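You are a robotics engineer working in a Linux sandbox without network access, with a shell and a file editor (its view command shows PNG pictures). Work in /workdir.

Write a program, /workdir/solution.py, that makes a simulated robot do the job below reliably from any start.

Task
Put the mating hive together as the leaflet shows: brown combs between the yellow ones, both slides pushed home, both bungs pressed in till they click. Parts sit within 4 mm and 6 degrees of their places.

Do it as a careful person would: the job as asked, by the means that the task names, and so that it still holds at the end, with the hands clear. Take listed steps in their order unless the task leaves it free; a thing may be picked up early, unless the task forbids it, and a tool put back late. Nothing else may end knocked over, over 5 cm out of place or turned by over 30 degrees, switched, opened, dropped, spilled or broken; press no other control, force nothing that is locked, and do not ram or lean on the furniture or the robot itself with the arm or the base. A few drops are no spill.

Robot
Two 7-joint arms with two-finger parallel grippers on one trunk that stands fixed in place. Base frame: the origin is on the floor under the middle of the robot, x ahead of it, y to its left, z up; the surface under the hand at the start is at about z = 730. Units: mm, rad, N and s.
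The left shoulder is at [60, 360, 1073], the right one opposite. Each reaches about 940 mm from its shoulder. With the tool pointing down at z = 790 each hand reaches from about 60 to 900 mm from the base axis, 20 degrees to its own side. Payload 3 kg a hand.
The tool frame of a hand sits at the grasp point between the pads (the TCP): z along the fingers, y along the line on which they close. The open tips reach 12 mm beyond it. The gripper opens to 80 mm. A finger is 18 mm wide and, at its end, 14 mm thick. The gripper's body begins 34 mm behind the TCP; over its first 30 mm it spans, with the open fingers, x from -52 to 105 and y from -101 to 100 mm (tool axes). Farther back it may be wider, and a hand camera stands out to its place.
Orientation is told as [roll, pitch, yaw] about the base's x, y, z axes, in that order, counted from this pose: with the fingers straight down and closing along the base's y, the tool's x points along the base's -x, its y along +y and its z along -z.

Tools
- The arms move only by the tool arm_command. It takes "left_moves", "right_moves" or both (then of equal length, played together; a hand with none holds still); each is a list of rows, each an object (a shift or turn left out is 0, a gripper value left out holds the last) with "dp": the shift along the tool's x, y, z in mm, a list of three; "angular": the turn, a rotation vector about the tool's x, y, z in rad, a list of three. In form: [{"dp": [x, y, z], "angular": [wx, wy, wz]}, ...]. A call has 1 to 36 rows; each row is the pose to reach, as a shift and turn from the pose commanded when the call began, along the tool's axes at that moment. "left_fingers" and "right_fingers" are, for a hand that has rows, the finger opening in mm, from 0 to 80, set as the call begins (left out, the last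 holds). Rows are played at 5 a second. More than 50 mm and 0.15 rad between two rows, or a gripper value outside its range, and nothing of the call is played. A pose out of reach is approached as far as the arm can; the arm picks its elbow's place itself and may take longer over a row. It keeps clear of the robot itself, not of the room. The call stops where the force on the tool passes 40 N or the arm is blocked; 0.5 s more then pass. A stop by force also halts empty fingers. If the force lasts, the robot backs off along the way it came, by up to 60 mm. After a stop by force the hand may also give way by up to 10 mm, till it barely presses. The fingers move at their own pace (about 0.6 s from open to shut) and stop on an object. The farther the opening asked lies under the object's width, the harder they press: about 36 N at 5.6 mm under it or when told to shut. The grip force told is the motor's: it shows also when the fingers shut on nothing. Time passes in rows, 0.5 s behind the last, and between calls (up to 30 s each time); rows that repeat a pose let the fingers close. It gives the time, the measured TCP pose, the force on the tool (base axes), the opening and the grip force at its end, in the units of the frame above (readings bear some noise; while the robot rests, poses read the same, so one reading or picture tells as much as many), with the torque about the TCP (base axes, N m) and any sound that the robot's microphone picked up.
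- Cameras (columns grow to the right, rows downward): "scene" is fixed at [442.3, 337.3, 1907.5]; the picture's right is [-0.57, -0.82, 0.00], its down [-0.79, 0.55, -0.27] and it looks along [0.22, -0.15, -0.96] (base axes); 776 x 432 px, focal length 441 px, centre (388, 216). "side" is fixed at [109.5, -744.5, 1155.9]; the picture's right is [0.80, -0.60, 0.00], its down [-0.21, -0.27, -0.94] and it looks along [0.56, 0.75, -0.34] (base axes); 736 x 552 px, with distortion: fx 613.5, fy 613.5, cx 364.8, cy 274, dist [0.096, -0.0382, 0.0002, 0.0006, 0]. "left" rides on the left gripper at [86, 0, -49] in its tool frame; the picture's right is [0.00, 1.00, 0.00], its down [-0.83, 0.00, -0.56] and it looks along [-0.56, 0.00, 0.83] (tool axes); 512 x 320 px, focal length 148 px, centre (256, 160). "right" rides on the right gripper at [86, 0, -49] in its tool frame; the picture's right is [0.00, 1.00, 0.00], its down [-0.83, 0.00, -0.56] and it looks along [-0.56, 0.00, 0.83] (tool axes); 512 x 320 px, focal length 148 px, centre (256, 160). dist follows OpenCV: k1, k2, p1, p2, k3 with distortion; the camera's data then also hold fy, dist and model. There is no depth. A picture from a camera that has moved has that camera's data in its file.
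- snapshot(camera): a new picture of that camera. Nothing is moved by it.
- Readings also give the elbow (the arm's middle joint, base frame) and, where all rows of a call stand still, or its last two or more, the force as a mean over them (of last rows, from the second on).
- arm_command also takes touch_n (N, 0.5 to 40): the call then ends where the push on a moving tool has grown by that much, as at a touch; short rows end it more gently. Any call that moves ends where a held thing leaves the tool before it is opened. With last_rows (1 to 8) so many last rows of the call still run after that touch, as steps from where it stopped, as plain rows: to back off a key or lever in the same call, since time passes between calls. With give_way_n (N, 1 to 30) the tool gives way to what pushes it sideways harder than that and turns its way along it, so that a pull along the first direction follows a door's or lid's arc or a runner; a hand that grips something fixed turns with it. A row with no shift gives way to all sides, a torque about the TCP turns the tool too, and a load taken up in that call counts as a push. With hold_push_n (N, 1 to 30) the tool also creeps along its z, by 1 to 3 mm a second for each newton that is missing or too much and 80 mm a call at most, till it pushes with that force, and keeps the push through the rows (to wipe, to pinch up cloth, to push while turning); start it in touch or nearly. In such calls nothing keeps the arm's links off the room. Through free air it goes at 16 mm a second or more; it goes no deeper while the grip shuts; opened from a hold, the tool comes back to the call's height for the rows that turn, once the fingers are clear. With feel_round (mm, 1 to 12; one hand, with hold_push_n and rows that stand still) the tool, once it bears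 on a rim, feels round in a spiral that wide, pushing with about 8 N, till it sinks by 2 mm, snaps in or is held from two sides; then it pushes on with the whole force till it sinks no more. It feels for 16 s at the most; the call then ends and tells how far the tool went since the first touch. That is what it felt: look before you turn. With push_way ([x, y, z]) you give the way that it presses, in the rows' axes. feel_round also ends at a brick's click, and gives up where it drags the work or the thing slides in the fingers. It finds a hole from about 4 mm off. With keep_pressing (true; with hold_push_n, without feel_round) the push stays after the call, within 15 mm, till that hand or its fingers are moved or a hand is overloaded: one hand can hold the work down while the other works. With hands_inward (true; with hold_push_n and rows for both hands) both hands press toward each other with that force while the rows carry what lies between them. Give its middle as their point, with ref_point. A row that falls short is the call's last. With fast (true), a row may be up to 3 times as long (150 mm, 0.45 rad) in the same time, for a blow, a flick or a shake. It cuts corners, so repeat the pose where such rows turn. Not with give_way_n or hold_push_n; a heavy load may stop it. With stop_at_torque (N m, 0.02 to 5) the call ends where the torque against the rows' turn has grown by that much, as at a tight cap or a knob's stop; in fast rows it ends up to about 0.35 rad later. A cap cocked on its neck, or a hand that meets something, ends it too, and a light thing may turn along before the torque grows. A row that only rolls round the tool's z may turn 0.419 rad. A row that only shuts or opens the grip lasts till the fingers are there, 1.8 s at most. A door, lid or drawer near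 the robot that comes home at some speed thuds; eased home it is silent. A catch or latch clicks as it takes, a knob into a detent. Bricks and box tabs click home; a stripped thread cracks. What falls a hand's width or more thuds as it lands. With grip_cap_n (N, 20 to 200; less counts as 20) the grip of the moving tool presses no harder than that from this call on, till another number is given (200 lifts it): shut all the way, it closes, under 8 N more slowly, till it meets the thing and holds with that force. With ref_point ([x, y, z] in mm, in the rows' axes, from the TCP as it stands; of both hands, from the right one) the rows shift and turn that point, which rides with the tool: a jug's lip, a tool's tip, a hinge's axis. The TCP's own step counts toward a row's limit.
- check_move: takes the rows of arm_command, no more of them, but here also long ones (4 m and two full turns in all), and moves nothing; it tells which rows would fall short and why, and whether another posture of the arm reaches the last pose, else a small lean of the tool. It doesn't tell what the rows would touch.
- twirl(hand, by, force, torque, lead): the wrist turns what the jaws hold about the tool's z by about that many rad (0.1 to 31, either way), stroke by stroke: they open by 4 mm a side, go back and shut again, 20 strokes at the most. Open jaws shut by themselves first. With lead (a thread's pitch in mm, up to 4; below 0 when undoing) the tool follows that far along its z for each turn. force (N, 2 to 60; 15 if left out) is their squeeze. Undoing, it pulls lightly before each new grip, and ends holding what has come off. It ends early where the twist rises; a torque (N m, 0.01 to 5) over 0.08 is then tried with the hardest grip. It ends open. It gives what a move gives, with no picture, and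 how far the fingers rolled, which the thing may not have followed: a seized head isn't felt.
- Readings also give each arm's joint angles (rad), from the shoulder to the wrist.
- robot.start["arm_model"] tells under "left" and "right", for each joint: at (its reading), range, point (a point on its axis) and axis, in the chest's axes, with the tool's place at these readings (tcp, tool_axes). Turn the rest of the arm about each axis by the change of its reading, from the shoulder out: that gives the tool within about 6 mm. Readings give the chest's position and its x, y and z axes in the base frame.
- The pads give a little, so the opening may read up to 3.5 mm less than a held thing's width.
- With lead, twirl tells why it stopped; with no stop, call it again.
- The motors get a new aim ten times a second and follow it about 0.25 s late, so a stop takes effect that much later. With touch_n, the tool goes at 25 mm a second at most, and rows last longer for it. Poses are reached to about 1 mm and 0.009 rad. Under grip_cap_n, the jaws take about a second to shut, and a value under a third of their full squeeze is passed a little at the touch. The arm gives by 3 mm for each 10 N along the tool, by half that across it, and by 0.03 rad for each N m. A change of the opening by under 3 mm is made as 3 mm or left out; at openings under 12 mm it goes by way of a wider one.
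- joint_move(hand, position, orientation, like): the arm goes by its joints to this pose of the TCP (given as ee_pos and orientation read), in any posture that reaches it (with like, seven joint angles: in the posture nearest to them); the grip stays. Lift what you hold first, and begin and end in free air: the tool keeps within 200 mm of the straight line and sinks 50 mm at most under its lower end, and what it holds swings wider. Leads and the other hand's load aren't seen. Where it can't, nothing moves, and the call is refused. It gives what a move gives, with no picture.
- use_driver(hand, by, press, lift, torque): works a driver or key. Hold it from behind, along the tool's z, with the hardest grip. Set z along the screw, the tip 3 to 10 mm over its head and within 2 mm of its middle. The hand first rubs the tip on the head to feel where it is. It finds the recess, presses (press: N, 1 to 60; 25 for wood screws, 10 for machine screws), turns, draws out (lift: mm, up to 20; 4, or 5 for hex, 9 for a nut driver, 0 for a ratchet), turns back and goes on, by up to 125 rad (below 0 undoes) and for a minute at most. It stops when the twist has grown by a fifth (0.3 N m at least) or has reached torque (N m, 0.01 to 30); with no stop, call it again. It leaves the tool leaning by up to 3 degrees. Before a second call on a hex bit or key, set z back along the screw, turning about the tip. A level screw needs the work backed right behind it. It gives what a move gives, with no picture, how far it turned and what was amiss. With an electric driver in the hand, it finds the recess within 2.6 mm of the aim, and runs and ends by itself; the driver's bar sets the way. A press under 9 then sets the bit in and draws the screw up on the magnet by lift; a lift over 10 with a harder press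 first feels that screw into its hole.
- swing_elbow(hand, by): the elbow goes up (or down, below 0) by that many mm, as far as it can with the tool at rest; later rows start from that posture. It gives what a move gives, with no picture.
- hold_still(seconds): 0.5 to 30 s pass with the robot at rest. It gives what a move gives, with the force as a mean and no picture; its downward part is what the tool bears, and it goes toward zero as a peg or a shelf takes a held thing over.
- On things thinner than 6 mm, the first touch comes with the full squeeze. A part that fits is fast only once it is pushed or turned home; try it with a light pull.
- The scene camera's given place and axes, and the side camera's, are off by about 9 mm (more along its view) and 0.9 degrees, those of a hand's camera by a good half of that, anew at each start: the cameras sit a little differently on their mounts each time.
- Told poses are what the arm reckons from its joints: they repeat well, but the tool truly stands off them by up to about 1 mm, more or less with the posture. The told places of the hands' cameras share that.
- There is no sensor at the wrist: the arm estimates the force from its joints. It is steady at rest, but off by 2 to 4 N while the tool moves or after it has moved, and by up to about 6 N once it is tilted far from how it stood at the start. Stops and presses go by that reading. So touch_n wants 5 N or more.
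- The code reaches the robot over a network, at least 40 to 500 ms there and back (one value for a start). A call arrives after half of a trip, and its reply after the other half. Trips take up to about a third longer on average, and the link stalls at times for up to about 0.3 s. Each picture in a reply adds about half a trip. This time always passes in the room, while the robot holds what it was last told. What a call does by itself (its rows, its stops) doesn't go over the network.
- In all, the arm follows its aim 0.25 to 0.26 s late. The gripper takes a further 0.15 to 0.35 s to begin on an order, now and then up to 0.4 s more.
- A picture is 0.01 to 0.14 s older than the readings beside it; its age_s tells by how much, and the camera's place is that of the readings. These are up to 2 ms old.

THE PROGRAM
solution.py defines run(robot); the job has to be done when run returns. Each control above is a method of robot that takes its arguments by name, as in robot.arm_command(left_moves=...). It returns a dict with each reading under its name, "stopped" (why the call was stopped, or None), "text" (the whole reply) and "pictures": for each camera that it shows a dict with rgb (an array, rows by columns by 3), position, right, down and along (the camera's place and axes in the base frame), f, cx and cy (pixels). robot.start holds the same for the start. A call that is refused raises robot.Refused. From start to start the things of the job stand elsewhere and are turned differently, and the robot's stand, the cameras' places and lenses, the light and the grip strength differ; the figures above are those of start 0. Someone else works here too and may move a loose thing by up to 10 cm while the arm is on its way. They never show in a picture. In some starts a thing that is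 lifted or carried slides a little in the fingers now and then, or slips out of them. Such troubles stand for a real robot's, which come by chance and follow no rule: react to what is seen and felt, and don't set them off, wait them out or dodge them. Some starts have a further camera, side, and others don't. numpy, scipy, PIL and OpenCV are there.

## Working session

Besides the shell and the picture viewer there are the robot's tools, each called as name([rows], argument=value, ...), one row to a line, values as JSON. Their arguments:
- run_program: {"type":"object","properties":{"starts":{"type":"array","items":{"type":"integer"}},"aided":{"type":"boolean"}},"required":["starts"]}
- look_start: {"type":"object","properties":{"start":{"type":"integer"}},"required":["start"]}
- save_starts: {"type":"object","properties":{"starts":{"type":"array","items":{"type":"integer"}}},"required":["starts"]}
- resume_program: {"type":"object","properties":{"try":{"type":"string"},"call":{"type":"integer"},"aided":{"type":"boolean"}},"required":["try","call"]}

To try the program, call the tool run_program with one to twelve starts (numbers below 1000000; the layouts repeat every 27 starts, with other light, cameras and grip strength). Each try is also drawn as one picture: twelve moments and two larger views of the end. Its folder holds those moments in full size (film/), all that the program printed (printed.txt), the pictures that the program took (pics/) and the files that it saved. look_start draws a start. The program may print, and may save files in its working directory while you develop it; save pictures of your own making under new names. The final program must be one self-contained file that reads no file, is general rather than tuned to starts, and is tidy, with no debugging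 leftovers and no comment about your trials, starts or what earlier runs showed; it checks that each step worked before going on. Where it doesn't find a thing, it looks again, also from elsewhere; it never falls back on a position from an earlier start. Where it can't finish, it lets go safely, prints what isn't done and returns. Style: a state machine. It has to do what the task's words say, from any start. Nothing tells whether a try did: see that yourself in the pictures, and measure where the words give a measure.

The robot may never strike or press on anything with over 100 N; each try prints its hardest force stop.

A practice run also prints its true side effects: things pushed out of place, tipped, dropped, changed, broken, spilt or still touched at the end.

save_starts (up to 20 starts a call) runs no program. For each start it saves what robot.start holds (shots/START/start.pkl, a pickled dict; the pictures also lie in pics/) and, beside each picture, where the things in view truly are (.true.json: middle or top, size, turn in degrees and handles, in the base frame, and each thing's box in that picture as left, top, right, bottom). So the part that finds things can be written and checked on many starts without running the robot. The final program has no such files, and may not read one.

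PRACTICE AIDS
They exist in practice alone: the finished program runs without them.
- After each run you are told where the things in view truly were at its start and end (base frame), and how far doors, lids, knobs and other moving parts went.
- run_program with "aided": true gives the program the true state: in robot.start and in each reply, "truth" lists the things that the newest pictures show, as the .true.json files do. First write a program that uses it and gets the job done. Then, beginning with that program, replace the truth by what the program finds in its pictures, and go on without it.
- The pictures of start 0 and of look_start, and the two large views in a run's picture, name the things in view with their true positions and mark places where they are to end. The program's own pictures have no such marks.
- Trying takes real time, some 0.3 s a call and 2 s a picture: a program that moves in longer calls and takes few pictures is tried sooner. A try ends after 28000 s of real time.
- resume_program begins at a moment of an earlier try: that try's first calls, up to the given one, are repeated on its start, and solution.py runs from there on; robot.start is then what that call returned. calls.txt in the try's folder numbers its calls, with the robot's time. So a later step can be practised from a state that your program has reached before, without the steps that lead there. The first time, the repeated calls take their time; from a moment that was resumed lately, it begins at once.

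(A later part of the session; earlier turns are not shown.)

View /workdir/v/a.png

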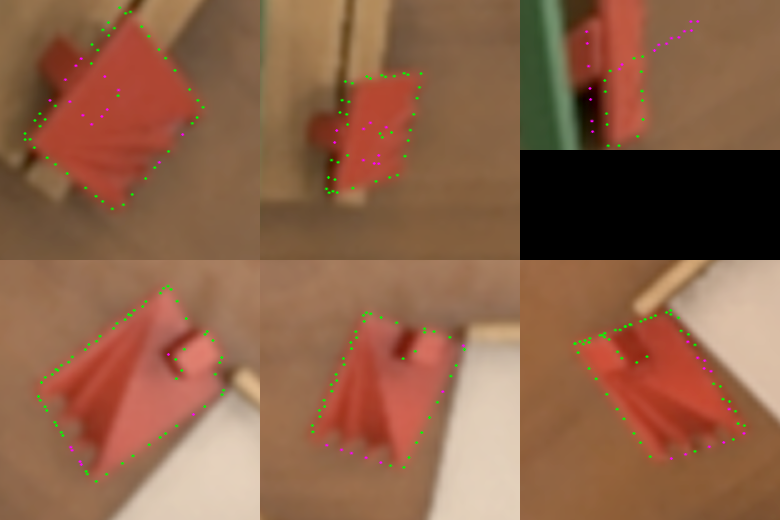

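```bash
cd /workdir && ls . src dev && wc -l src/* && cat mk && cat src/a_geom.py src/b_model.py
```

```text
.:
dev
mk
pics
runs
shots
solution.py
src
start0
tools
v

dev:
base0.py
col.py
col2.py
dbg.py
dims.py
e1.py
e2.py
e3.py
e4.py
env.py
fitdims.py
leaf.pkl
leaf.py
lib.py
m1.py
show.py
t_find.py
t_plan.py
t_why.py
tp
x1.py
x2.py
x3.py
x4.py
xb.py

src:
a_geom.py
b_model.py
c_fit.py
d_find.py
e_arm.py
f_plan.py
  204 src/a_geom.py
   88 src/b_model.py
  186 src/c_fit.py
  226 src/d_find.py
  165 src/e_arm.py
  414 src/f_plan.py
 1283 total
#!/bin/bash
cd /workdir; cat src/[a-y]*.py dev/dbg.py dev/xb.py "$@" > solution.py
"""Assembles the mating hive in the order of its leaflet.

Every part has a small polyhedral model.  The parts are found by colour in the
cameras' pictures, measured by fitting the models' edges, gripped in a way that
is both within reach and clear of the neighbours, guided in under the eyes of
both hand cameras, and measured again where they sit.  Units: mm, N, degrees.
"""
import itertools
from collections import namedtuple
from enum import Enum, auto

import cv2
import numpy as np
from scipy.sparse import csr_matrix
from scipy.sparse.csgraph import dijkstra
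from scipy.spatial import ConvexHull
from scipy.spatial.transform import Rotation

HANDS = ("left", "right")
TABLE = 730.0
UP = np.array([0.0, 0.0, 1.0])


# ------------------------------------------------------------------ geometry

def shift(x=0.0, y=0.0, z=0.0):
    T = np.eye(4)
    T[:3, 3] = x, y, z
    return T


def turn(axis, degrees):
    T = np.eye(4)
    i, j = {"x": (1, 2), "y": (2, 0), "z": (0, 1)}[axis]
    T[i, i] = T[j, j] = np.cos(np.radians(degrees))
    T[j, i] = np.sin(np.radians(degrees))
    T[i, j] = -T[j, i]
    return T


def frame(position, axes):
    T = shift(*position)
    T[:3, :3] = Rotation.from_matrix(axes).as_matrix()
    return T


def twist(step):
    """The pose for a shift step[:3] and a rotation vector step[3:] (rad)."""
    T = shift(*step[:3])
    T[:3, :3] = Rotation.from_rotvec(step[3:]).as_matrix()
    return T


def untwist(T):
    return np.r_[T[:3, 3], Rotation.from_matrix(T[:3, :3]).as_rotvec()]


def inverse(T):
    out = np.eye(4)
    out[:3, :3] = T[:3, :3].T
    out[:3, 3] = -T[:3, :3].T @ T[:3, 3]
    return out


def apply(T, points):
    return np.asarray(points, float) @ T[:3, :3].T + T[:3, 3]


def unit(v):
    v = np.asarray(v, float)
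    return v / np.maximum(np.linalg.norm(v, axis=-1, keepdims=True), 1e-9)


def on_table(x, y, yaw):
    return shift(x, y, TABLE) @ turn("z", yaw)


def yaw_of(T):
    return np.degrees(np.arctan2(T[1, 0], T[0, 0]))


def lean_of(T):
    return np.degrees(np.arccos(np.clip(T[2, 2], -1, 1)))


def wrap(degrees):
    return (degrees + 180) % 360 - 180


def apart(A, B):
    """Distance and angle between two poses."""
    cosine = (np.trace(A[:3, :3].T @ B[:3, :3]) - 1) / 2
    return np.linalg.norm(A[:3, 3] - B[:3, 3]), np.degrees(np.arccos(np.clip(cosine, -1, 1)))


def between(A, B, share):
    """The pose that share of the way from A to B."""
    T = A @ twist(np.r_[0, 0, 0, untwist(inverse(A) @ B)[3:] * share])
    T[:3, 3] = A[:3, 3] + (B[:3, 3] - A[:3, 3]) * share
    return T


def box(colour, x, y, z):
    return colour, np.array(list(itertools.product(x, y, z)), float)


def prism(colour, axis, span, outline):
    """A convex outline drawn out along one axis."""
    return colour, np.array([np.insert(np.array(p, float), axis, s) for s in span for p in outline])


def disc(colour, x, y, radius, z, sides=20):
    a = np.arange(sides) * 2 * np.pi / sides
    return prism(colour, 2, z, np.c_[x + radius * np.cos(a), y + radius * np.sin(a)])


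def mirrored(axis, *solids):
    flip = np.where(np.arange(3) == axis, -1, 1)
    return list(solids) + [(colour, corners * flip) for colour, corners in solids]


class Shape:
    """A union of convex solids, each of one colour, with points along its edges and on its faces."""

    def __init__(self, solids, spacing=3.0):
        self.solids = [corners for _, corners in solids]
        self.corners = np.vstack(self.solids)
        self.low, self.high = self.corners.min(0), self.corners.max(0)
        self.middle, self.radius = (self.low + self.high) / 2, np.linalg.norm(self.high - self.low) / 2
        self.colours = np.array([COLOURS.index(colour) for colour, _ in solids])
        faces, edges, skin, first = [], [], [], 0
        for _, corners in solids:
            planes = []
            for plane in ConvexHull(corners).equations:
                if all(plane[:3] @ known[:3] < 0.99999 for known in planes):
                    planes.append(plane)
            planes = np.array(planes)
            touch = abs(corners @ planes[:, :3].T + planes[:, 3]) < 0.02
            for i, j in itertools.combinations(range(len(corners)), 2):
                shared = np.flatnonzero(touch[i] & touch[j])
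                if len(shared) >= 2:
                    count = max(1, int(np.linalg.norm(corners[i] - corners[j]) / spacing))
                    edges += [(first + i, first + j, (k + 0.5) / count, *planes[shared[:2], :3].ravel())
                              for k in range(count)]
            skin += [self._face_points(corners[touch[:, k]], planes, k, len(faces)) for k in range(len(planes))]
            faces.append(planes)
            first += len(corners)
        self.planes = np.vstack(faces)
        self.starts = np.cumsum([0] + [len(planes) for planes in faces[:-1]])
        self.owner = np.repeat(np.arange(len(faces)), [len(planes) for planes in faces])
        edges = np.array(edges)
        a, b = self.corners[edges[:, 0].astype(int)], self.corners[edges[:, 1].astype(int)]
        points = a + (b - a) * edges[:, 2:3]
        sides = edges[:, 3:].reshape(-1, 2, 3)
        bare = (self.distance(points + 0.3 * unit(sides.sum(1))) > 0.02)
        self.edge_source = edges[bare, :3]
        self.edge_points, self.edge_ways, self.edge_sides = points[bare], unit(b - a)[bare], sides[bare]
        self.edge_lots = (np.arange(bare.sum()) * 0.618034) % 1
        self.spacing = spacing
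        skin = np.vstack(skin)
        skin = skin[self.distance(skin[:, :3] + 0.5 * skin[:, 3:6]) > 0.1]
        self.skin, self.skin_normals = skin[:, :3], skin[:, 3:6]
        self.skin_colours = self.colours[skin[:, 6].astype(int)]
        self.shell = np.vstack([self.corners, self.edge_points[self.edge_lots < 0.4], self.skin[::3]])

    @staticmethod
    def _face_points(corners, planes, k, solid, pitch=7.0):
        normal, middle = planes[k, :3], corners.mean(0)
        u = unit(np.cross(normal, np.eye(3)[np.argmin(abs(normal))]))
        v = np.cross(normal, u)
        grid = []
        for way in (u, v):
            reach = (corners - middle) @ way
            count = max(1, round(np.ptp(reach) / pitch))
            grid.append(reach.min() + (np.arange(count) + 0.5) / count * np.ptp(reach))
        points = np.array([middle + a * u + b * v for a in grid[0] for b in grid[1]])
        points = points[(points @ planes[:, :3].T + planes[:, 3]).max(1) < 0.05]
        return np.c_[points, np.tile(np.r_[normal, solid], (len(points), 1))]

    def distance(self, points):
        """Signed distance of points from the shape; never more than the true one."""
        heights = points @ self.planes[:, :3].T + self.planes[:, 3]
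        return np.maximum.reduceat(heights, self.starts, axis=1).min(1)

    def cast(self, origin, ways):
        """For rays from one origin: the range to the first hit (inf for none) and the face hit."""
        ways = np.where(abs(ways) < 1e-9, 1e-9, ways)
        near, far = (self.low - origin) / ways, (self.high - origin) / ways
        leave = np.maximum(near, far).min(1)
        rays = np.flatnonzero((np.minimum(near, far).max(1) <= leave) & (leave > 0))
        reach, face = np.full(len(ways), np.inf), np.zeros(len(ways), int)
        if len(rays):
            slope = (ways[rays] @ self.planes[:, :3].T).astype(np.float32)
            slope[slope == 0] = 1e-9
            t = -(self.planes[:, :3] @ origin + self.planes[:, 3]).astype(np.float32) / slope
            entries = np.where(slope < 0, t, -np.inf)
            enter = np.maximum.reduceat(entries, self.starts, axis=1)
            leave = np.minimum.reduceat(np.where(slope > 0, t, np.inf), self.starts, axis=1)
            enter[(enter > leave) | (enter <= 0)] = np.inf
            solid = enter.argmin(1)
            reach[rays] = enter[np.arange(len(rays)), solid]
            face[rays] = np.where(self.owner == solid[:, None], entries, -np.inf).argmax(1)
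        return reach, face


# -------------------------------------------------------------------- models

# Each paint against the bench, in logarithms: brightness, red less green, blue less green; then their spreads.
PAINTS = {"table": ((-0.03, -0.02, -0.03), (0.32, 0.07, 0.10)), "blue": ((0.30, -0.59, 0.50), (0.50, 0.10, 0.10)),
          "red": ((-0.05, 0.42, 0.14), (0.40, 0.16, 0.12)), "green": ((-0.15, -0.62, 0.00), (0.40, 0.20, 0.13)),
          "white": ((0.70, -0.34, 0.31), (0.35, 0.07, 0.08)), "wood": ((0.60, -0.16, -0.02), (0.22, 0.07, 0.09)),
          "brown": ((-0.20, 0.02, 0.03), (0.50, 0.08, 0.14)), "cork": ((0.15, -0.04, -0.03), (0.20, 0.06, 0.08)),
          "pine": ((0.40, -0.07, 0.00), (0.25, 0.04, 0.07)), "dark": ((-1.00, 0.00, -0.15), (0.50, 0.20, 0.25))}
COLOURS = list(PAINTS) + ["metal", "any", "robot"]
ROBOT = COLOURS.index("robot")
TO_PAINT = np.array([[1 / 3, 1, 0], [1 / 3, -1, -1], [1 / 3, 0, 1]])
TINTS = np.array([mean for mean, _ in PAINTS.values()] + [[np.nan] * 3] * 3) @ np.linalg.inv(TO_PAINT)

# The body's x runs from the entrance to the feeder; the floor slide goes in from its -y side.
NOTCHES = [-103.5 + 35 * k for k in range(5)]
GROOVE = 62.0
HOLES = (-80.0, 80.0)
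RACK_SLOTS = [shift(x, 0, 18) for x in (-80, -40, 0, 40, 80)]
BLOCK_SLOTS = [shift(x, 0, 6) for x in (-25, 25)]


def make_shapes():
    teeth = [(-122, NOTCHES[0] - 9.2)] + [(x + 9.2, x + 25.8) for x in NOTCHES[:-1]] + [(NOTCHES[-1] + 9.2, 54)]
    pegs = [(-97.5, -89.3), (89.3, 97.5)] + [(x + 9.3, x + 30.7) for x in (-80, -40, 0, 40)]
    solids = {
        "body": [box("wood", (-136, 136), (-69, 69), (0, 8)), box("wood", (-171.5, -136), (-49.7, 49.7), (0, 16.5)),
                 box("any", (-122, 122), (-55, 55), (13, 17)), box("dark", (-100, 100), (-69.03, -68), (8, 12.8)),
                 box("dark", (-136.03, -135), (-23, 23), (16.5, 30))]
        + mirrored(0, box("blue", (122, 136), (-69, 69), (8, 125)))
        + mirrored(1, box("blue", (-122, 122), (55, 69), (8, 111)), box("blue", (-122, 122), (62, 69), (111, 125)),
                   box("metal", (-145, -142), (25, 36), (16.5, 69.5)), box("metal", (-142, -136), (31, 36), (16.5, 69.5)),
                   box("wood", (GROOVE - 6, GROOVE - 3), (49, 55), (17, 110)),
                   box("wood", (GROOVE + 3, GROOVE + 6), (49, 55), (17, 110)),
                   *[box("metal", x, (55.6, 62), (111, 117)) for x in teeth]),
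        "floor": [prism("white", 2, (0, 3.5), [(-98, 0), (98, 0), (98, 121.5), (92, 127.5), (-92, 127.5), (-98, 121.5)]),
                  box("wood", (-105.5, 105.5), (-7.5, 0), (0, 14.5)), box("wood", (-11.3, 11.3), (-31.3, -7.5), (0, 19.3))],
        "gate": [box("red", (-2, 2), (-29.8, 29.8), (0, 74)), box("red", (-23.6, -2), (-7.6, 7.6), (57, 74))],
        "grid": [box("green", (-1.9, 1.9), (-54, 54), (0, 104))],
        "feeder": [box("white", (-21.4, 21.4), (-4, 4), (80, 98)), box("any", (-22, 22), (-50, 50), (0, 3))]
        + mirrored(0, box("white", (21.4, 23.7), (-49.5, 49.5), (0, 98)))
        + mirrored(1, prism("white", 2, (0, 98), [(-23.7, 49.5), (23.7, 49.5), (21.5, 51.7), (-21.5, 51.7)])),
        "comb": [box("brown", (-8, 8), (-61, 61), (82, 92)), box("brown", (-7.4, 7.4), (-50, 50), (0, 82))],
        "foundation": [box("wood", (-8, 8), (-61, 61), (82, 92)), box("wood", (-7.4, 7.4), (-50, 50), (0, 82))],
        "crown": [box("wood", (-136, 136), (-69, 69), (0, 6)), box("wood", (-27, 27), (-7.3, 7.3), (6, 25))]
        + [disc("dark", x, 0, 13, (1, 6.03)) for x in HOLES],
        "bung": [disc("cork", 0, 0, 16.8, (9, 22.7)), disc("cork", 0, 0, 11.5, (0, 9))],
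        "roof": [box("wood", (-152, 152), (-8.8, 8.8), (66, 89.3)),
                 prism("blue", 0, (-146, 146), [(-78, 0), (78, 0), (78, 34), (0, 66.5), (-78, 34)])]
        + mirrored(1, prism("red", 0, (-152.5, 152.5), [(0, 71), (88.2, 34), (88.2, 30.4), (0, 67.4)])),
        "block": [box("pine", (-44.8, 44.8), (-64.8, 64.8), (0, 6)), box("pine", (-22.2, 22.2), (-64.8, 64.8), (6, 25.7))]
        + mirrored(0, box("pine", (27.8, 44.8), (-64.8, 64.8), (6, 25.7))),
        "rack": [box("pine", (-99.6, 99.6), (-69, 69), (0, 6))]
        + mirrored(1, box("pine", (-99.6, 99.6), (55.3, 69), (6, 100)), box("pine", (-99.6, 99.6), (63, 69), (100, 106.5)),
                   *[box("pine", x, (55.6, 62), (100, 106)) for x in pegs]),
        "leaflet": [prism("white", 0, (-210, 210), [(0, 2), (125.5, 271), (128, 270), (2.5, 1)])],
    }
    return {kind: Shape(parts) for kind, parts in solids.items()}


SHAPES = make_shapes()
FINGER = Shape([prism("robot", 0, (-9.5, 9.5), [(0, 12), (13, 12), (0, -9), (15, -9)]),
                prism("robot", 0, (-11, 11), [(3, -9), (15, -9), (12, -34), (28, -34)])], 4)
PALM = Shape([prism("robot", 1, (-102, 102), [(-20, -34), (20, -34), (31, -75), (-31, -75), (31, -100), (-31, -100)])], 6)
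WRIST = Shape([disc("robot", 0, 0, 50, (-290, -95), 10), box("robot", (-52, -20), (-20, 20), (-95, -45)),
               prism("robot", 1, (-16, 16), [(97, -41), (75, -55), (108, -63), (90, -79)]),
               prism("robot", 1, (-7, 7), [(78, -60), (88, -77), (25, -92), (25, -106)])], 8)
TOOL_DOWN = turn("y", 180)
CAMERA = frame([86, 0, -49], np.array([[0, 1, 0], [-0.828, 0, -0.561], [-0.561, 0, 0.828]]).T)


def hand_bodies(tool, opening, whole=True):
    """The shapes of a hand with their poses; its own camera has no view of the wrist."""
    fingers = [(FINGER, tool @ turn("z", side) @ shift(0, opening / 2, 0)) for side in (0, 180)]
    return fingers + [(PALM, tool)] + [(WRIST, tool)] * whole


class Thing:
    """A part or a fixture.  Its pose is in the base frame, or in the tool frame of the hand that holds it."""

    def __init__(self, kind, pose, rests=False, host=None):
        self.kind, self.shape, self.pose = kind, SHAPES[kind], pose
        self.rests, self.host, self.hand = rests, host, None
        self.match = self.seen = self.paint = 0.0

    @property
    def middle(self):
        return apply(self.pose, self.shape.middle)
```

```bash
cd /workdir && cat src/c_fit.py src/d_find.py
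```

```text
# -------------------------------------------------------------------- seeing

class View:
    """One picture, its camera, and where the hands were when it was taken."""

    def __init__(self, camera, picture, mounts, tools, openings):
        self.camera, self.mounts, self.tools, self.openings = camera, mounts, tools, openings
        self.rgb = cv2.GaussianBlur(np.asarray(picture["rgb"], np.float32), (0, 0), 0.5)
        self.told = frame(picture["position"], np.array([picture[k] for k in ("right", "down", "along")]).T)
        self.f, self.centre = picture["f"], np.array([picture["cx"], picture["cy"]]) - 0.5
        self.size = np.array(self.rgb.shape[1::-1])
        self._paints = None

    @property
    def pose(self):
        return self.told @ self.mounts[self.camera]

    def project(self, points):
        """Pixels of base-frame points, and which of them lie in the picture."""
        local = apply(inverse(self.pose), points)
        pixels = local[..., :2] / np.maximum(local[..., 2:], 1) * self.f + self.centre
        return pixels, (local[..., 2] > 15) & ((pixels > 3) & (pixels < self.size - 4)).all(-1)

    def rays(self, pixels):
        return unit(np.c_[(pixels - self.centre) / self.f, np.ones(len(pixels))] @ self.pose[:3, :3].T)

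    def place(self, thing):
        return self.tools[thing.hand] @ thing.pose if thing.hand else thing.pose

    def cast(self, things, pixels):
        """Range, colour and surface normal that the models predict at these pixels."""
        origin, ways = self.pose[:3, 3], self.rays(pixels)
        reach = (TABLE - origin[2]) / np.minimum(ways[:, 2], -1e-6)
        ground = origin + ways * reach[:, None]
        bench = (abs(ground[:, 0] - 900) < 360) & (abs(ground[:, 1]) < 560)
        colour, normal = np.where(bench, COLOURS.index("table"), COLOURS.index("any")), np.tile(UP, (len(ways), 1))
        reach += 10
        bodies = [(thing.shape, self.place(thing)) for thing in things]
        for hand in HANDS:
            bodies += hand_bodies(self.tools[hand], self.openings[hand], hand != self.camera)
        for shape, pose in bodies:
            t, face = shape.cast(apply(inverse(pose), origin), ways @ pose[:3, :3])
            hit = t < reach
            reach[hit], colour[hit] = t[hit], shape.colours[shape.owner[face[hit]]]
            normal[hit] = shape.planes[face[hit], :3] @ pose[:3, :3].T
        return reach, colour, normal

    @property
    def paints(self):
        """For each pixel: how likely each paint is, then the log brightness, then whether no hand hides it."""
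        if self._paints is None:
            coarse = np.stack(np.meshgrid(*(np.arange(1.5, n, 4) for n in self.size)), -1)
            colour = self.cast([], coarse.reshape(-1, 2))[1].reshape(coarse.shape[:2])
            free = cv2.erode((colour != ROBOT).astype(np.float32), np.ones((3, 3)))
            logs = np.log(self.rgb + 6) @ TO_PAINT.astype(np.float32)
            bench = read(logs, coarse)[(colour == 0) & (free > 0)]
            typical = np.array([4.2, 0.46, -0.47])
            for width in (0.15, 0.08, 0.05, 0.05):
                weight = np.exp(-0.5 * (((bench - typical) / [6 * width, width, 1.5 * width]) ** 2).sum(1))
                typical = (weight @ bench + typical) / (weight.sum() + 1)
            logs -= typical
            odds = np.stack([np.exp(-0.5 * (((logs - np.float32(mean)) / np.float32(spread)) ** 2).sum(2))
                             for mean, spread in PAINTS.values()], 2)
            rivals = odds[..., :COLOURS.index("brown")].sum(2, keepdims=True) + 0.01
            free = cv2.resize(free, tuple(self.size), interpolation=cv2.INTER_NEAREST)
            self._paints = [np.ascontiguousarray(layer) for layer in
                            np.dstack([np.minimum(odds / rivals, 1), logs[..., 0], free]).transpose(2, 0, 1)]
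        return self._paints


def read(image, pixels):
    """Interpolated values of an image at pixels (an array of rows by columns by 2)."""
    return cv2.remap(image, pixels.astype(np.float32), None, cv2.INTER_LINEAR, borderMode=cv2.BORDER_REPLICATE)


def hue_weighted(contrast):
    """Shade changes brightness but hardly the hue, so the hue counts for more."""
    grey = contrast.mean(-1, keepdims=True)
    return grey + 2.5 * (contrast - grey)


class Edges:
    """The model edges of one thing that a view should show, and the picture's edges next to each."""

    def __init__(self, view, thing, things, span):
        self.view, self.thing = view, thing
        shape, pose, eye = thing.shape, view.place(thing), view.pose[:3, 3]
        points = apply(pose, shape.edge_points)
        pixels, inside = view.project(points)
        along = view.project(apply(pose, shape.edge_points + 0.1 * shape.edge_ways))[0] - pixels
        facing = np.einsum("nkj,nj->nk", shape.edge_sides, apply(inverse(pose), eye) - shape.edge_points) > 0
        sharp = (shape.edge_sides[:, 0] * shape.edge_sides[:, 1]).sum(1) < 0.85
        pitch = np.linalg.norm(along, axis=1) * 10 * shape.spacing
        index = np.flatnonzero(inside & facing.any(1) & (sharp | ~facing.all(1)) & (shape.edge_lots * 3 < pitch))
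        across = unit(along[index]) @ np.array([[0, 1], [-1, 0]])
        pixels = pixels[index]
        reach, colour, normal = view.cast(things, np.vstack([pixels - 0.8 * across, pixels + 0.8 * across, pixels]))
        reach, colour, normal = reach.reshape(3, -1), colour.reshape(3, -1), normal.reshape(3, -1, 3)
        depth = np.linalg.norm(points[index] - eye, axis=1)
        differ = (colour[0] != colour[1]) | ((normal[0] * normal[1]).sum(1) < 0.85)
        keep = (reach[2] > depth - 1.0) & (reach[:2].max(0) > depth - 8) & differ & (colour != ROBOT).all(0)
        self.index, self.across, self.pixels = index[keep], across[keep], pixels[keep]
        self.points, self.colours = shape.edge_points[self.index], colour[:2, keep]
        self.trust = np.where(self.colours[0] != self.colours[1], 1.0, 0.5)
        if len(self.index):
            self._search(span)

    def _search(self, span):
        steps = np.arange(-span - 1.5, span + 1.6, 0.5)
        line = self.pixels[:, None] + steps[:, None] * self.across[:, None]
        along = (self.across @ np.array([[0, -1], [1, 0]]))[:, None]
        profile = sum(read(self.view.rgb, line + k * along) for k in (-1, 0, 1)) / 3
        rise = profile[:, 4:] + profile[:, 3:-1] - profile[:, 1:-3] - profile[:, :-4]
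        contrast = hue_weighted(rise / (2 * profile.mean(1, keepdims=True) + 30))
        strength = np.linalg.norm(contrast, axis=2)
        expected = hue_weighted(TINTS[self.colours[1]] - TINTS[self.colours[0]])
        known = np.nan_to_num(np.linalg.norm(expected, axis=1)) > 0.2
        agree = np.einsum("nsc,nc->ns", unit(contrast), unit(np.nan_to_num(expected)))
        merit = strength / (strength + 0.15) * np.where(known[:, None], np.clip(0.55 + agree, 0.08, 1), 0.8)
        before, here, after = strength[:, :-2], strength[:, 1:-1], strength[:, 2:]
        merit = np.where((here > before) & (here >= after) & (here > 0.04), merit[:, 1:-1], 0)
        place = steps[3:-3] + 0.25 * np.clip((before - after) / np.minimum(before - 2 * here + after, -1e-9), -1, 1)
        best = np.argsort(-merit, axis=1)[:, :5]
        self.merits, self.offsets = np.take_along_axis(merit, best, 1), np.take_along_axis(place, best, 1)

    def pull(self, blur):
        """How far each model edge should move across itself (px), how sure that is, and its slopes."""
        view, thing = self.view, self.thing
        to_camera = inverse(view.pose) @ view.place(thing)
        local = apply(to_camera, self.points)
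        pixels = local[:, :2] / local[:, 2:] * view.f + view.centre
        misses = self.offsets - ((pixels - self.pixels) * self.across).sum(1, keepdims=True)
        odds = self.merits ** 2 * np.exp(-0.5 * (misses / blur) ** 2)
        total = odds.sum(1)
        miss = (odds * misses).sum(1) / (total + 1e-12)
        slope = np.c_[self.across, -(self.across * local[:, :2]).sum(1) / local[:, 2]] * view.f / local[:, 2:]
        own = slope @ to_camera[:3, :3]
        by_pose = np.c_[own, np.cross(self.points - thing.shape.middle, own)]
        return miss, self.trust * total / (total + 0.12), by_pose, -np.c_[slope, np.cross(local, slope)]


def stiffness(pose, shift_spread, turn_spread):
    """A prior on a pose, in its own axes, from spreads (mm, degrees) along and about the outer axes."""
    axes = np.kron(np.eye(2), pose[:3, :3])
    spread = np.r_[np.broadcast_to(shift_spread, 3), np.radians(np.broadcast_to(turn_spread, 3))]
    return axes.T @ np.diag(spread ** -2.0) @ axes


def fit(priors, views, things, spans=(6, 3, 2), cameras=()):
    """Moves the things in priors (thing: stiffness), and the named cameras' mounts, onto the pictures' edges."""
    loose = list(priors)
    centres = [shift(*thing.shape.middle) for thing in loose]
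    anchors = [inverse(thing.pose @ centre) for thing, centre in zip(loose, centres)]
    slot = {key: slice(6 * k, 6 * k + 6) for k, key in enumerate(loose + list(cameras))}
    mounts = views[0].mounts
    for span in spans:
        groups = [Edges(view, thing, things, span) for view in views for thing in loose]
        groups = [group for group in groups if len(group.index)]
        for blur in np.geomspace(span / 2, max(span / 5, 0.6), 6):
            A, b = np.zeros((6 * len(slot), 6 * len(slot))), np.zeros(6 * len(slot))
            for thing, anchor, centre in zip(loose, anchors, centres):
                A[slot[thing], slot[thing]] = priors[thing]
                b[slot[thing]] = -priors[thing] @ untwist(anchor @ thing.pose @ centre)
            for camera in cameras:
                A[slot[camera], slot[camera]] = stiffness(np.eye(4), 5, 0.6)
                b[slot[camera]] = -A[slot[camera], slot[camera]] @ untwist(mounts[camera])
            for group in groups:
                miss, weight, slopes, by_camera = group.pull(blur)
                where = np.r_[slot[group.thing]]
                if group.view.camera in cameras:
                    slopes, where = np.c_[slopes, by_camera], np.r_[where, slot[group.view.camera]]
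                weighted = slopes.T * weight / (2 * blur) ** 2
                A[np.ix_(where, where)] += weighted @ slopes
                b[where] += weighted @ miss
            step = np.linalg.solve(A, b)
            for thing, centre in zip(loose, centres):
                thing.pose = thing.pose @ centre @ twist(step[slot[thing]]) @ inverse(centre)
            for camera in cameras:
                mounts[camera] = mounts[camera] @ twist(step[slot[camera]])
    for thing in loose:
        mine = [group for group in groups if group.thing is thing]
        thing.seen = sum(group.trust.sum() for group in mine)
        thing.match = sum(group.pull(0.8)[1].sum() for group in mine) / max(thing.seen, 8)
    return groups



# ------------------------------------------------------------------- finding

CELL = 4.0
MAP_X, MAP_Y = np.arange(440, 1240, CELL), np.arange(-800, 800, CELL)
TELLING = [COLOURS.index(name) for name in ("blue", "red", "green", "white", "wood", "brown")]
MAIN_PAINT = {"body": "blue", "roof": "red", "gate": "red", "grid": "green", "floor": "white", "feeder": "white",
              "leaflet": "white", "crown": "wood", "foundation": "wood", "comb": "brown"}
HALF_TURN = turn("z", 180)
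GATE_RESTS = (90.0, -69.0)


def resting(kind, attitude, height=0.0):
    """The pose of a part in that attitude, its middle over the origin and its lowest corner at that height."""
    shape = SHAPES[kind]
    pose = attitude @ shift(*-shape.middle)
    return shift(z=height - apply(pose, shape.corners)[:, 2].min()) @ pose


def about(point, rotation):
    return shift(*point) @ rotation @ shift(*-np.asarray(point, float))


def loose(thing):
    """The prior for a thing that may have shifted on what it stands on."""
    if thing.rests:
        return stiffness(thing.pose, (10, 10, 0.05), (0.03, 0.03, 5))
    if thing.host:
        return stiffness(thing.pose, (2, 2, 1), 1.5)
    return stiffness(thing.pose, (8, 8, 4), 8)


def paint_match(thing, views, things):
    """The share of a thing's visible faces that show their paint, each paint counting alike."""
    shape, tally = thing.shape, np.zeros((len(COLOURS), 2))
    for view in views:
        pose, eye = view.place(thing), view.pose[:3, 3]
        points, normals = apply(pose, shape.skin), shape.skin_normals @ pose[:3, :3].T
        pixels, inside = view.project(points)
        inside &= (normals * unit(eye - points)).sum(1) > 0.25
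        inside &= np.isin(shape.skin_colours, TELLING) & (
            (shape.skin_colours != COLOURS.index("wood")) | (normals[:, 2] > 0.5))
        index = np.flatnonzero(inside)
        index = index[view.cast(things, pixels[index])[0] > np.linalg.norm(points[index] - eye, axis=1) - 1]
        for colour in np.unique(shape.skin_colours[index]):
            mine = pixels[index[shape.skin_colours[index] == colour]]
            tally[colour] += read(view.paints[colour], mine[None]).sum(), len(mine)
    weight = np.minimum(tally[:, 1], 10)
    return float((weight @ (tally[:, 0] / np.maximum(tally[:, 1], 1)) + 0.5) / (weight.sum() + 1))


def nearest_views(views, thing, count):
    """The views that show the thing from nearest."""
    def remoteness(view):
        middle = apply(view.place(thing), thing.shape.middle)
        return np.linalg.norm(view.pose[:3, 3] - middle) / view.f + 10 * (not view.project(middle)[1])

    return sorted(views, key=remoteness)[:count]


class Finder:
    """Searches the bench for things, leaving out what the things already known account for."""

    def __init__(self, views, known=()):
        self.views, self.known, self.layers = views, [], {}
        self.open = [view.paints[-1].copy() for view in views]
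        for thing in known:
            self.account_for(thing)

    def account_for(self, thing):
        self.known.append(thing)
        self.layers = {}
        for view, mask in zip(self.views, self.open):
            for corners in thing.shape.solids:
                points = apply(view.place(thing), corners)
                if apply(inverse(view.pose), points)[:, 2].min() > 5:
                    outline = cv2.convexHull(np.clip(view.project(points)[0], -9999, 9999).round().astype(np.int32))
                    cv2.fillConvexPoly(mask, outline, 0)
                    cv2.polylines(mask, [outline], True, 0, 3)

    def _sample(self, channel, height, cell=CELL, fill=1):
        """One channel of every view on a level plane, with gaps up to fill px closed, and how much each view counts."""
        axes = [np.arange(axis[0], axis[-1] + CELL, cell) for axis in (MAP_X, MAP_Y)]
        grid = np.stack(np.meshgrid(*axes, [TABLE + height], indexing="ij"), -1)[:, :, 0]
        for view, mask in zip(self.views, self.open):
            pixels, inside = view.project(grid)
            way = view.pose[:3, 3] - grid
            steepness = way[..., 2] ** 2 / np.einsum("ijk,ijk->ij", way, way)
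            image = cv2.morphologyEx(view.paints[channel], cv2.MORPH_CLOSE, np.ones((fill, fill)))
            yield read(image, pixels), read(mask, pixels) * inside * steepness ** 2

    def _layer(self, colour, height, fill):
        step = 8 if fill == 1 else 16
        key = colour, step * round(height / step), CELL, fill
        if key not in self.layers:
            samples = list(self._sample(*key))
            layer = sum(value * weight for value, weight in samples) / (sum(weight for _, weight in samples) + 0.02)
            self.layers[key] = np.pad(layer.astype(np.float32), 70)
        return self.layers[key]

    @staticmethod
    def _template(shape, rest, colour):
        """Points that should show the paint (weight over zero), and points round them that shouldn't."""
        def topmost(points):
            ways = unit(points - [0, 0, 1e4])
            reach, face = shape.cast(apply(inverse(rest), [0, 0, 1e4]), ways @ rest[:3, :3])
            return 1e4 + reach * ways[:, 2], np.where(np.isfinite(reach), shape.colours[shape.owner[face]], -1)

        points = apply(rest, shape.skin)
        on_top = (shape.skin_normals @ rest[2, :3] > 0.3) & (topmost(points)[0] < points[:, 2] + 1)
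        groups = [(points[on_top & (shape.skin_colours == colour)], 1.0)]
        if COLOURS[colour] != "wood":
            groups.append((points[shape.skin_colours == colour], 1.0))
        template = []
        for inner, weight in groups:
            outer = np.vstack([inner + step for step in ((11, 0, 0), (-11, 0, 0), (0, 11, 0), (0, -11, 0))])
            outer = outer[(topmost(outer)[1] != colour) | (topmost(outer)[0] < outer[:, 2] - 50)]
            for group, sign in ((inner, 1), (outer, -0.8)):
                group = group[np.random.default_rng(0).permutation(len(group))[:60]]
                template += [(*point, sign / len(group) / len(groups)) for point in group]
        return np.array(template)

    def guesses(self, kind, rest, near=None, count=2):
        """The poses, with their scores, at which the thing's main paint shows best."""
        colour = COLOURS.index(MAIN_PAINT[kind])
        template = self._template(SHAPES[kind], rest, colour)
        layers = [self._layer(colour, z, 21 if kind == "leaflet" else 1) for z in template[:, 2]]
        radius = np.hypot(template[:, 0], template[:, 1]).max()
        yaws = np.linspace(-180, 180, 4 * int(np.clip(radius / 6, 6, 24)), endpoint=False)
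        scores = np.zeros((len(yaws), len(MAP_X), len(MAP_Y)), np.float32)
        for score, yaw in zip(scores, yaws):
            cells = np.round(apply(turn("z", yaw), template[:, :3])[:, :2] / CELL).astype(int) + 70
            for (i, j), layer, weight in zip(cells, layers, template[:, 3].astype(np.float32)):
                score += weight * layer[i:i + len(MAP_X), j:j + len(MAP_Y)]
        if near is not None:
            scores[:, np.hypot(MAP_X[:, None] - near[0], MAP_Y - near[1]) > near[2]] = -1
        found = []
        for _ in range(count):
            k, i, j = np.unravel_index(scores.argmax(), scores.shape)
            found.append((float(scores[k, i, j]), on_table(MAP_X[i], MAP_Y[j], yaws[k]) @ rest))
            scores[abs(wrap(yaws - yaws[k])) < 40, max(i - 6, 0):i + 7, max(j - 6, 0):j + 7] = -1
        return found

    def discs(self, height, count=6):
        """Where a bung's head at that height shows best: a disc that is brighter than its rim all round."""
        total, weights = 0, 0
        ways = [(np.cos(a), np.sin(a)) for a in np.arange(12) * np.pi / 6]
        corks = self._sample(COLOURS.index("cork"), height, 2.0)
        for (bright, weight), (cork, _) in zip(self._sample(len(PAINTS), height, 2.0), corks):
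            bright = cv2.GaussianBlur(bright, (0, 0), 0.8)
            rim = sum(np.tanh((np.roll(bright, (round(6.5 * c), round(6.5 * s)), (0, 1))
                               - np.roll(bright, (round(10.5 * c), round(10.5 * s)), (0, 1))) / 0.08) for c, s in ways)
            weight = cv2.erode(weight, np.ones((17, 17)))
            total, weights = total + weight * rim / 12 * np.minimum(3 * cv2.blur(cork, (9, 9)), 1), weights + weight
        score = total / (weights + 0.3)
        found = []
        for _ in range(count):
            i, j = np.unravel_index(score.argmax(), score.shape)
            found.append((float(score[i, j]), on_table(MAP_X[0] + 2 * i, MAP_Y[0] + 2 * j, 0)))
            score[max(i - 12, 0):i + 13, max(j - 12, 0):j + 13] = -1
        return found

    def best(self, candidates, spans=(6, 3)):
        """The candidate that holds best once it is fitted, or None if none holds."""
        for thing in candidates:
            views = nearest_views(self.views, thing, 5)
            fit({thing: loose(thing)}, views, self.known + [thing], spans)
            thing.paint = paint_match(thing, views, self.known + [thing])
        return max((thing for thing in candidates if thing.match > 0.3 and thing.paint > 0.3), default=None,
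                   key=lambda thing: thing.match * thing.paint ** 0.5 * thing.seen ** 0.15 * (1 + 0.1 * thing.rests))

    def candidates(self, kind, attitude=np.eye(4), height=0.0, near=None, count=2):
        """Things of that kind and attitude, at the places where their paint shows best."""
        guesses = self.guesses(kind, resting(kind, attitude, height), near, count)
        return [Thing(kind, pose, rests=height == 0) for score, pose in guesses if score > max(0.6 * guesses[0][0], 0.08)]

    def find(self, kind, near=None):
        """One thing of that kind that isn't known yet, or None."""
        if kind == "bung":
            spots = [pose for score, pose in self.discs(22.7) if score > 0.5]
            return self.best([Thing(kind, pose, rests=True) for pose in spots
                              if near is None or np.hypot(*(pose[:2, 3] - near[:2])) < near[2]][:3], spans=(3, 2))
        if kind in ("rack", "block"):
            guest, slots = ("foundation", RACK_SLOTS) if kind == "rack" else ("grid", BLOCK_SLOTS)
            guests = self.candidates(guest, height=slots[0][2, 3], near=near, count=2)
            return self.best([Thing(kind, guest.pose @ inverse(slot), rests=True) for guest in guests for slot in slots],
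                             spans=(8, 5, 3))
        if kind == "gate":
            found = [thing for angle in GATE_RESTS for thing in self.candidates(kind, turn("y", angle), near=near)]
            found += [thing for angle in (-45, 45) for thing in self.candidates(kind, turn("y", angle), 0.5, near, 1)]
            found = [Thing(kind, about(thing.middle, turn("z", angle)) @ thing.pose, thing.rests)
                     for thing in found for angle in (0, 90, 180, 270)]
            return self.best(found + self.slotted(kind), spans=(5, 3, 2))
        if kind == "grid":
            return self.best(self.slotted(kind))
        found = self.candidates(kind, near=near, count=3 if kind in ("leaflet", "feeder") else 2)
        if kind == "body":
            found += [Thing(kind, thing.pose @ HALF_TURN, rests=True) for thing in found]
        return self.best(found, spans=(12, 6, 3) if kind == "leaflet" else (6, 4, 2))

    def slotted(self, kind):
        """Candidates for a thin part that stands in the slotted block."""
        return [Thing(kind, block.pose @ slot @ flip, host=block) for block in self.known if block.kind == "block"
                for slot in BLOCK_SLOTS for flip in (np.eye(4), HALF_TURN)[:1 + (kind == "gate")]]

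    def frames(self, rack):
        """The five frames in the rack: the two palest are the yellow ones."""
        frames = [Thing("foundation", rack.pose @ slot, host=rack) for slot in RACK_SLOTS]
        frames.sort(key=lambda one: paint_match(one, nearest_views(self.views, one, 4), self.known + [one]))
        return [Thing("comb", one.pose, host=rack) for one in frames[:3]] + frames[3:]


def identify(views):
    """All the things that these views of the whole bench show; they also calibrate the hand cameras."""
    large = ("roof", "body", "floor", "crown")
    for kinds in (large, large + ("rack", "block", "grid", "gate", "leaflet", "feeder", "bung", "bung")):
        finder = Finder(views)
        for kind in kinds:
            thing = finder.find(kind)
            if thing:
                for found in (finder.frames(thing) if kind == "rack" else []) + [thing]:
                    finder.account_for(found)
        standing = [thing for thing in finder.known if thing.kind in large + ("feeder", "rack", "block")]
        fit({thing: loose(thing) for thing in standing}, views, finder.known, (6, 4, 2) if kinds is large else (3, 2), HANDS)
    return finder.known
```

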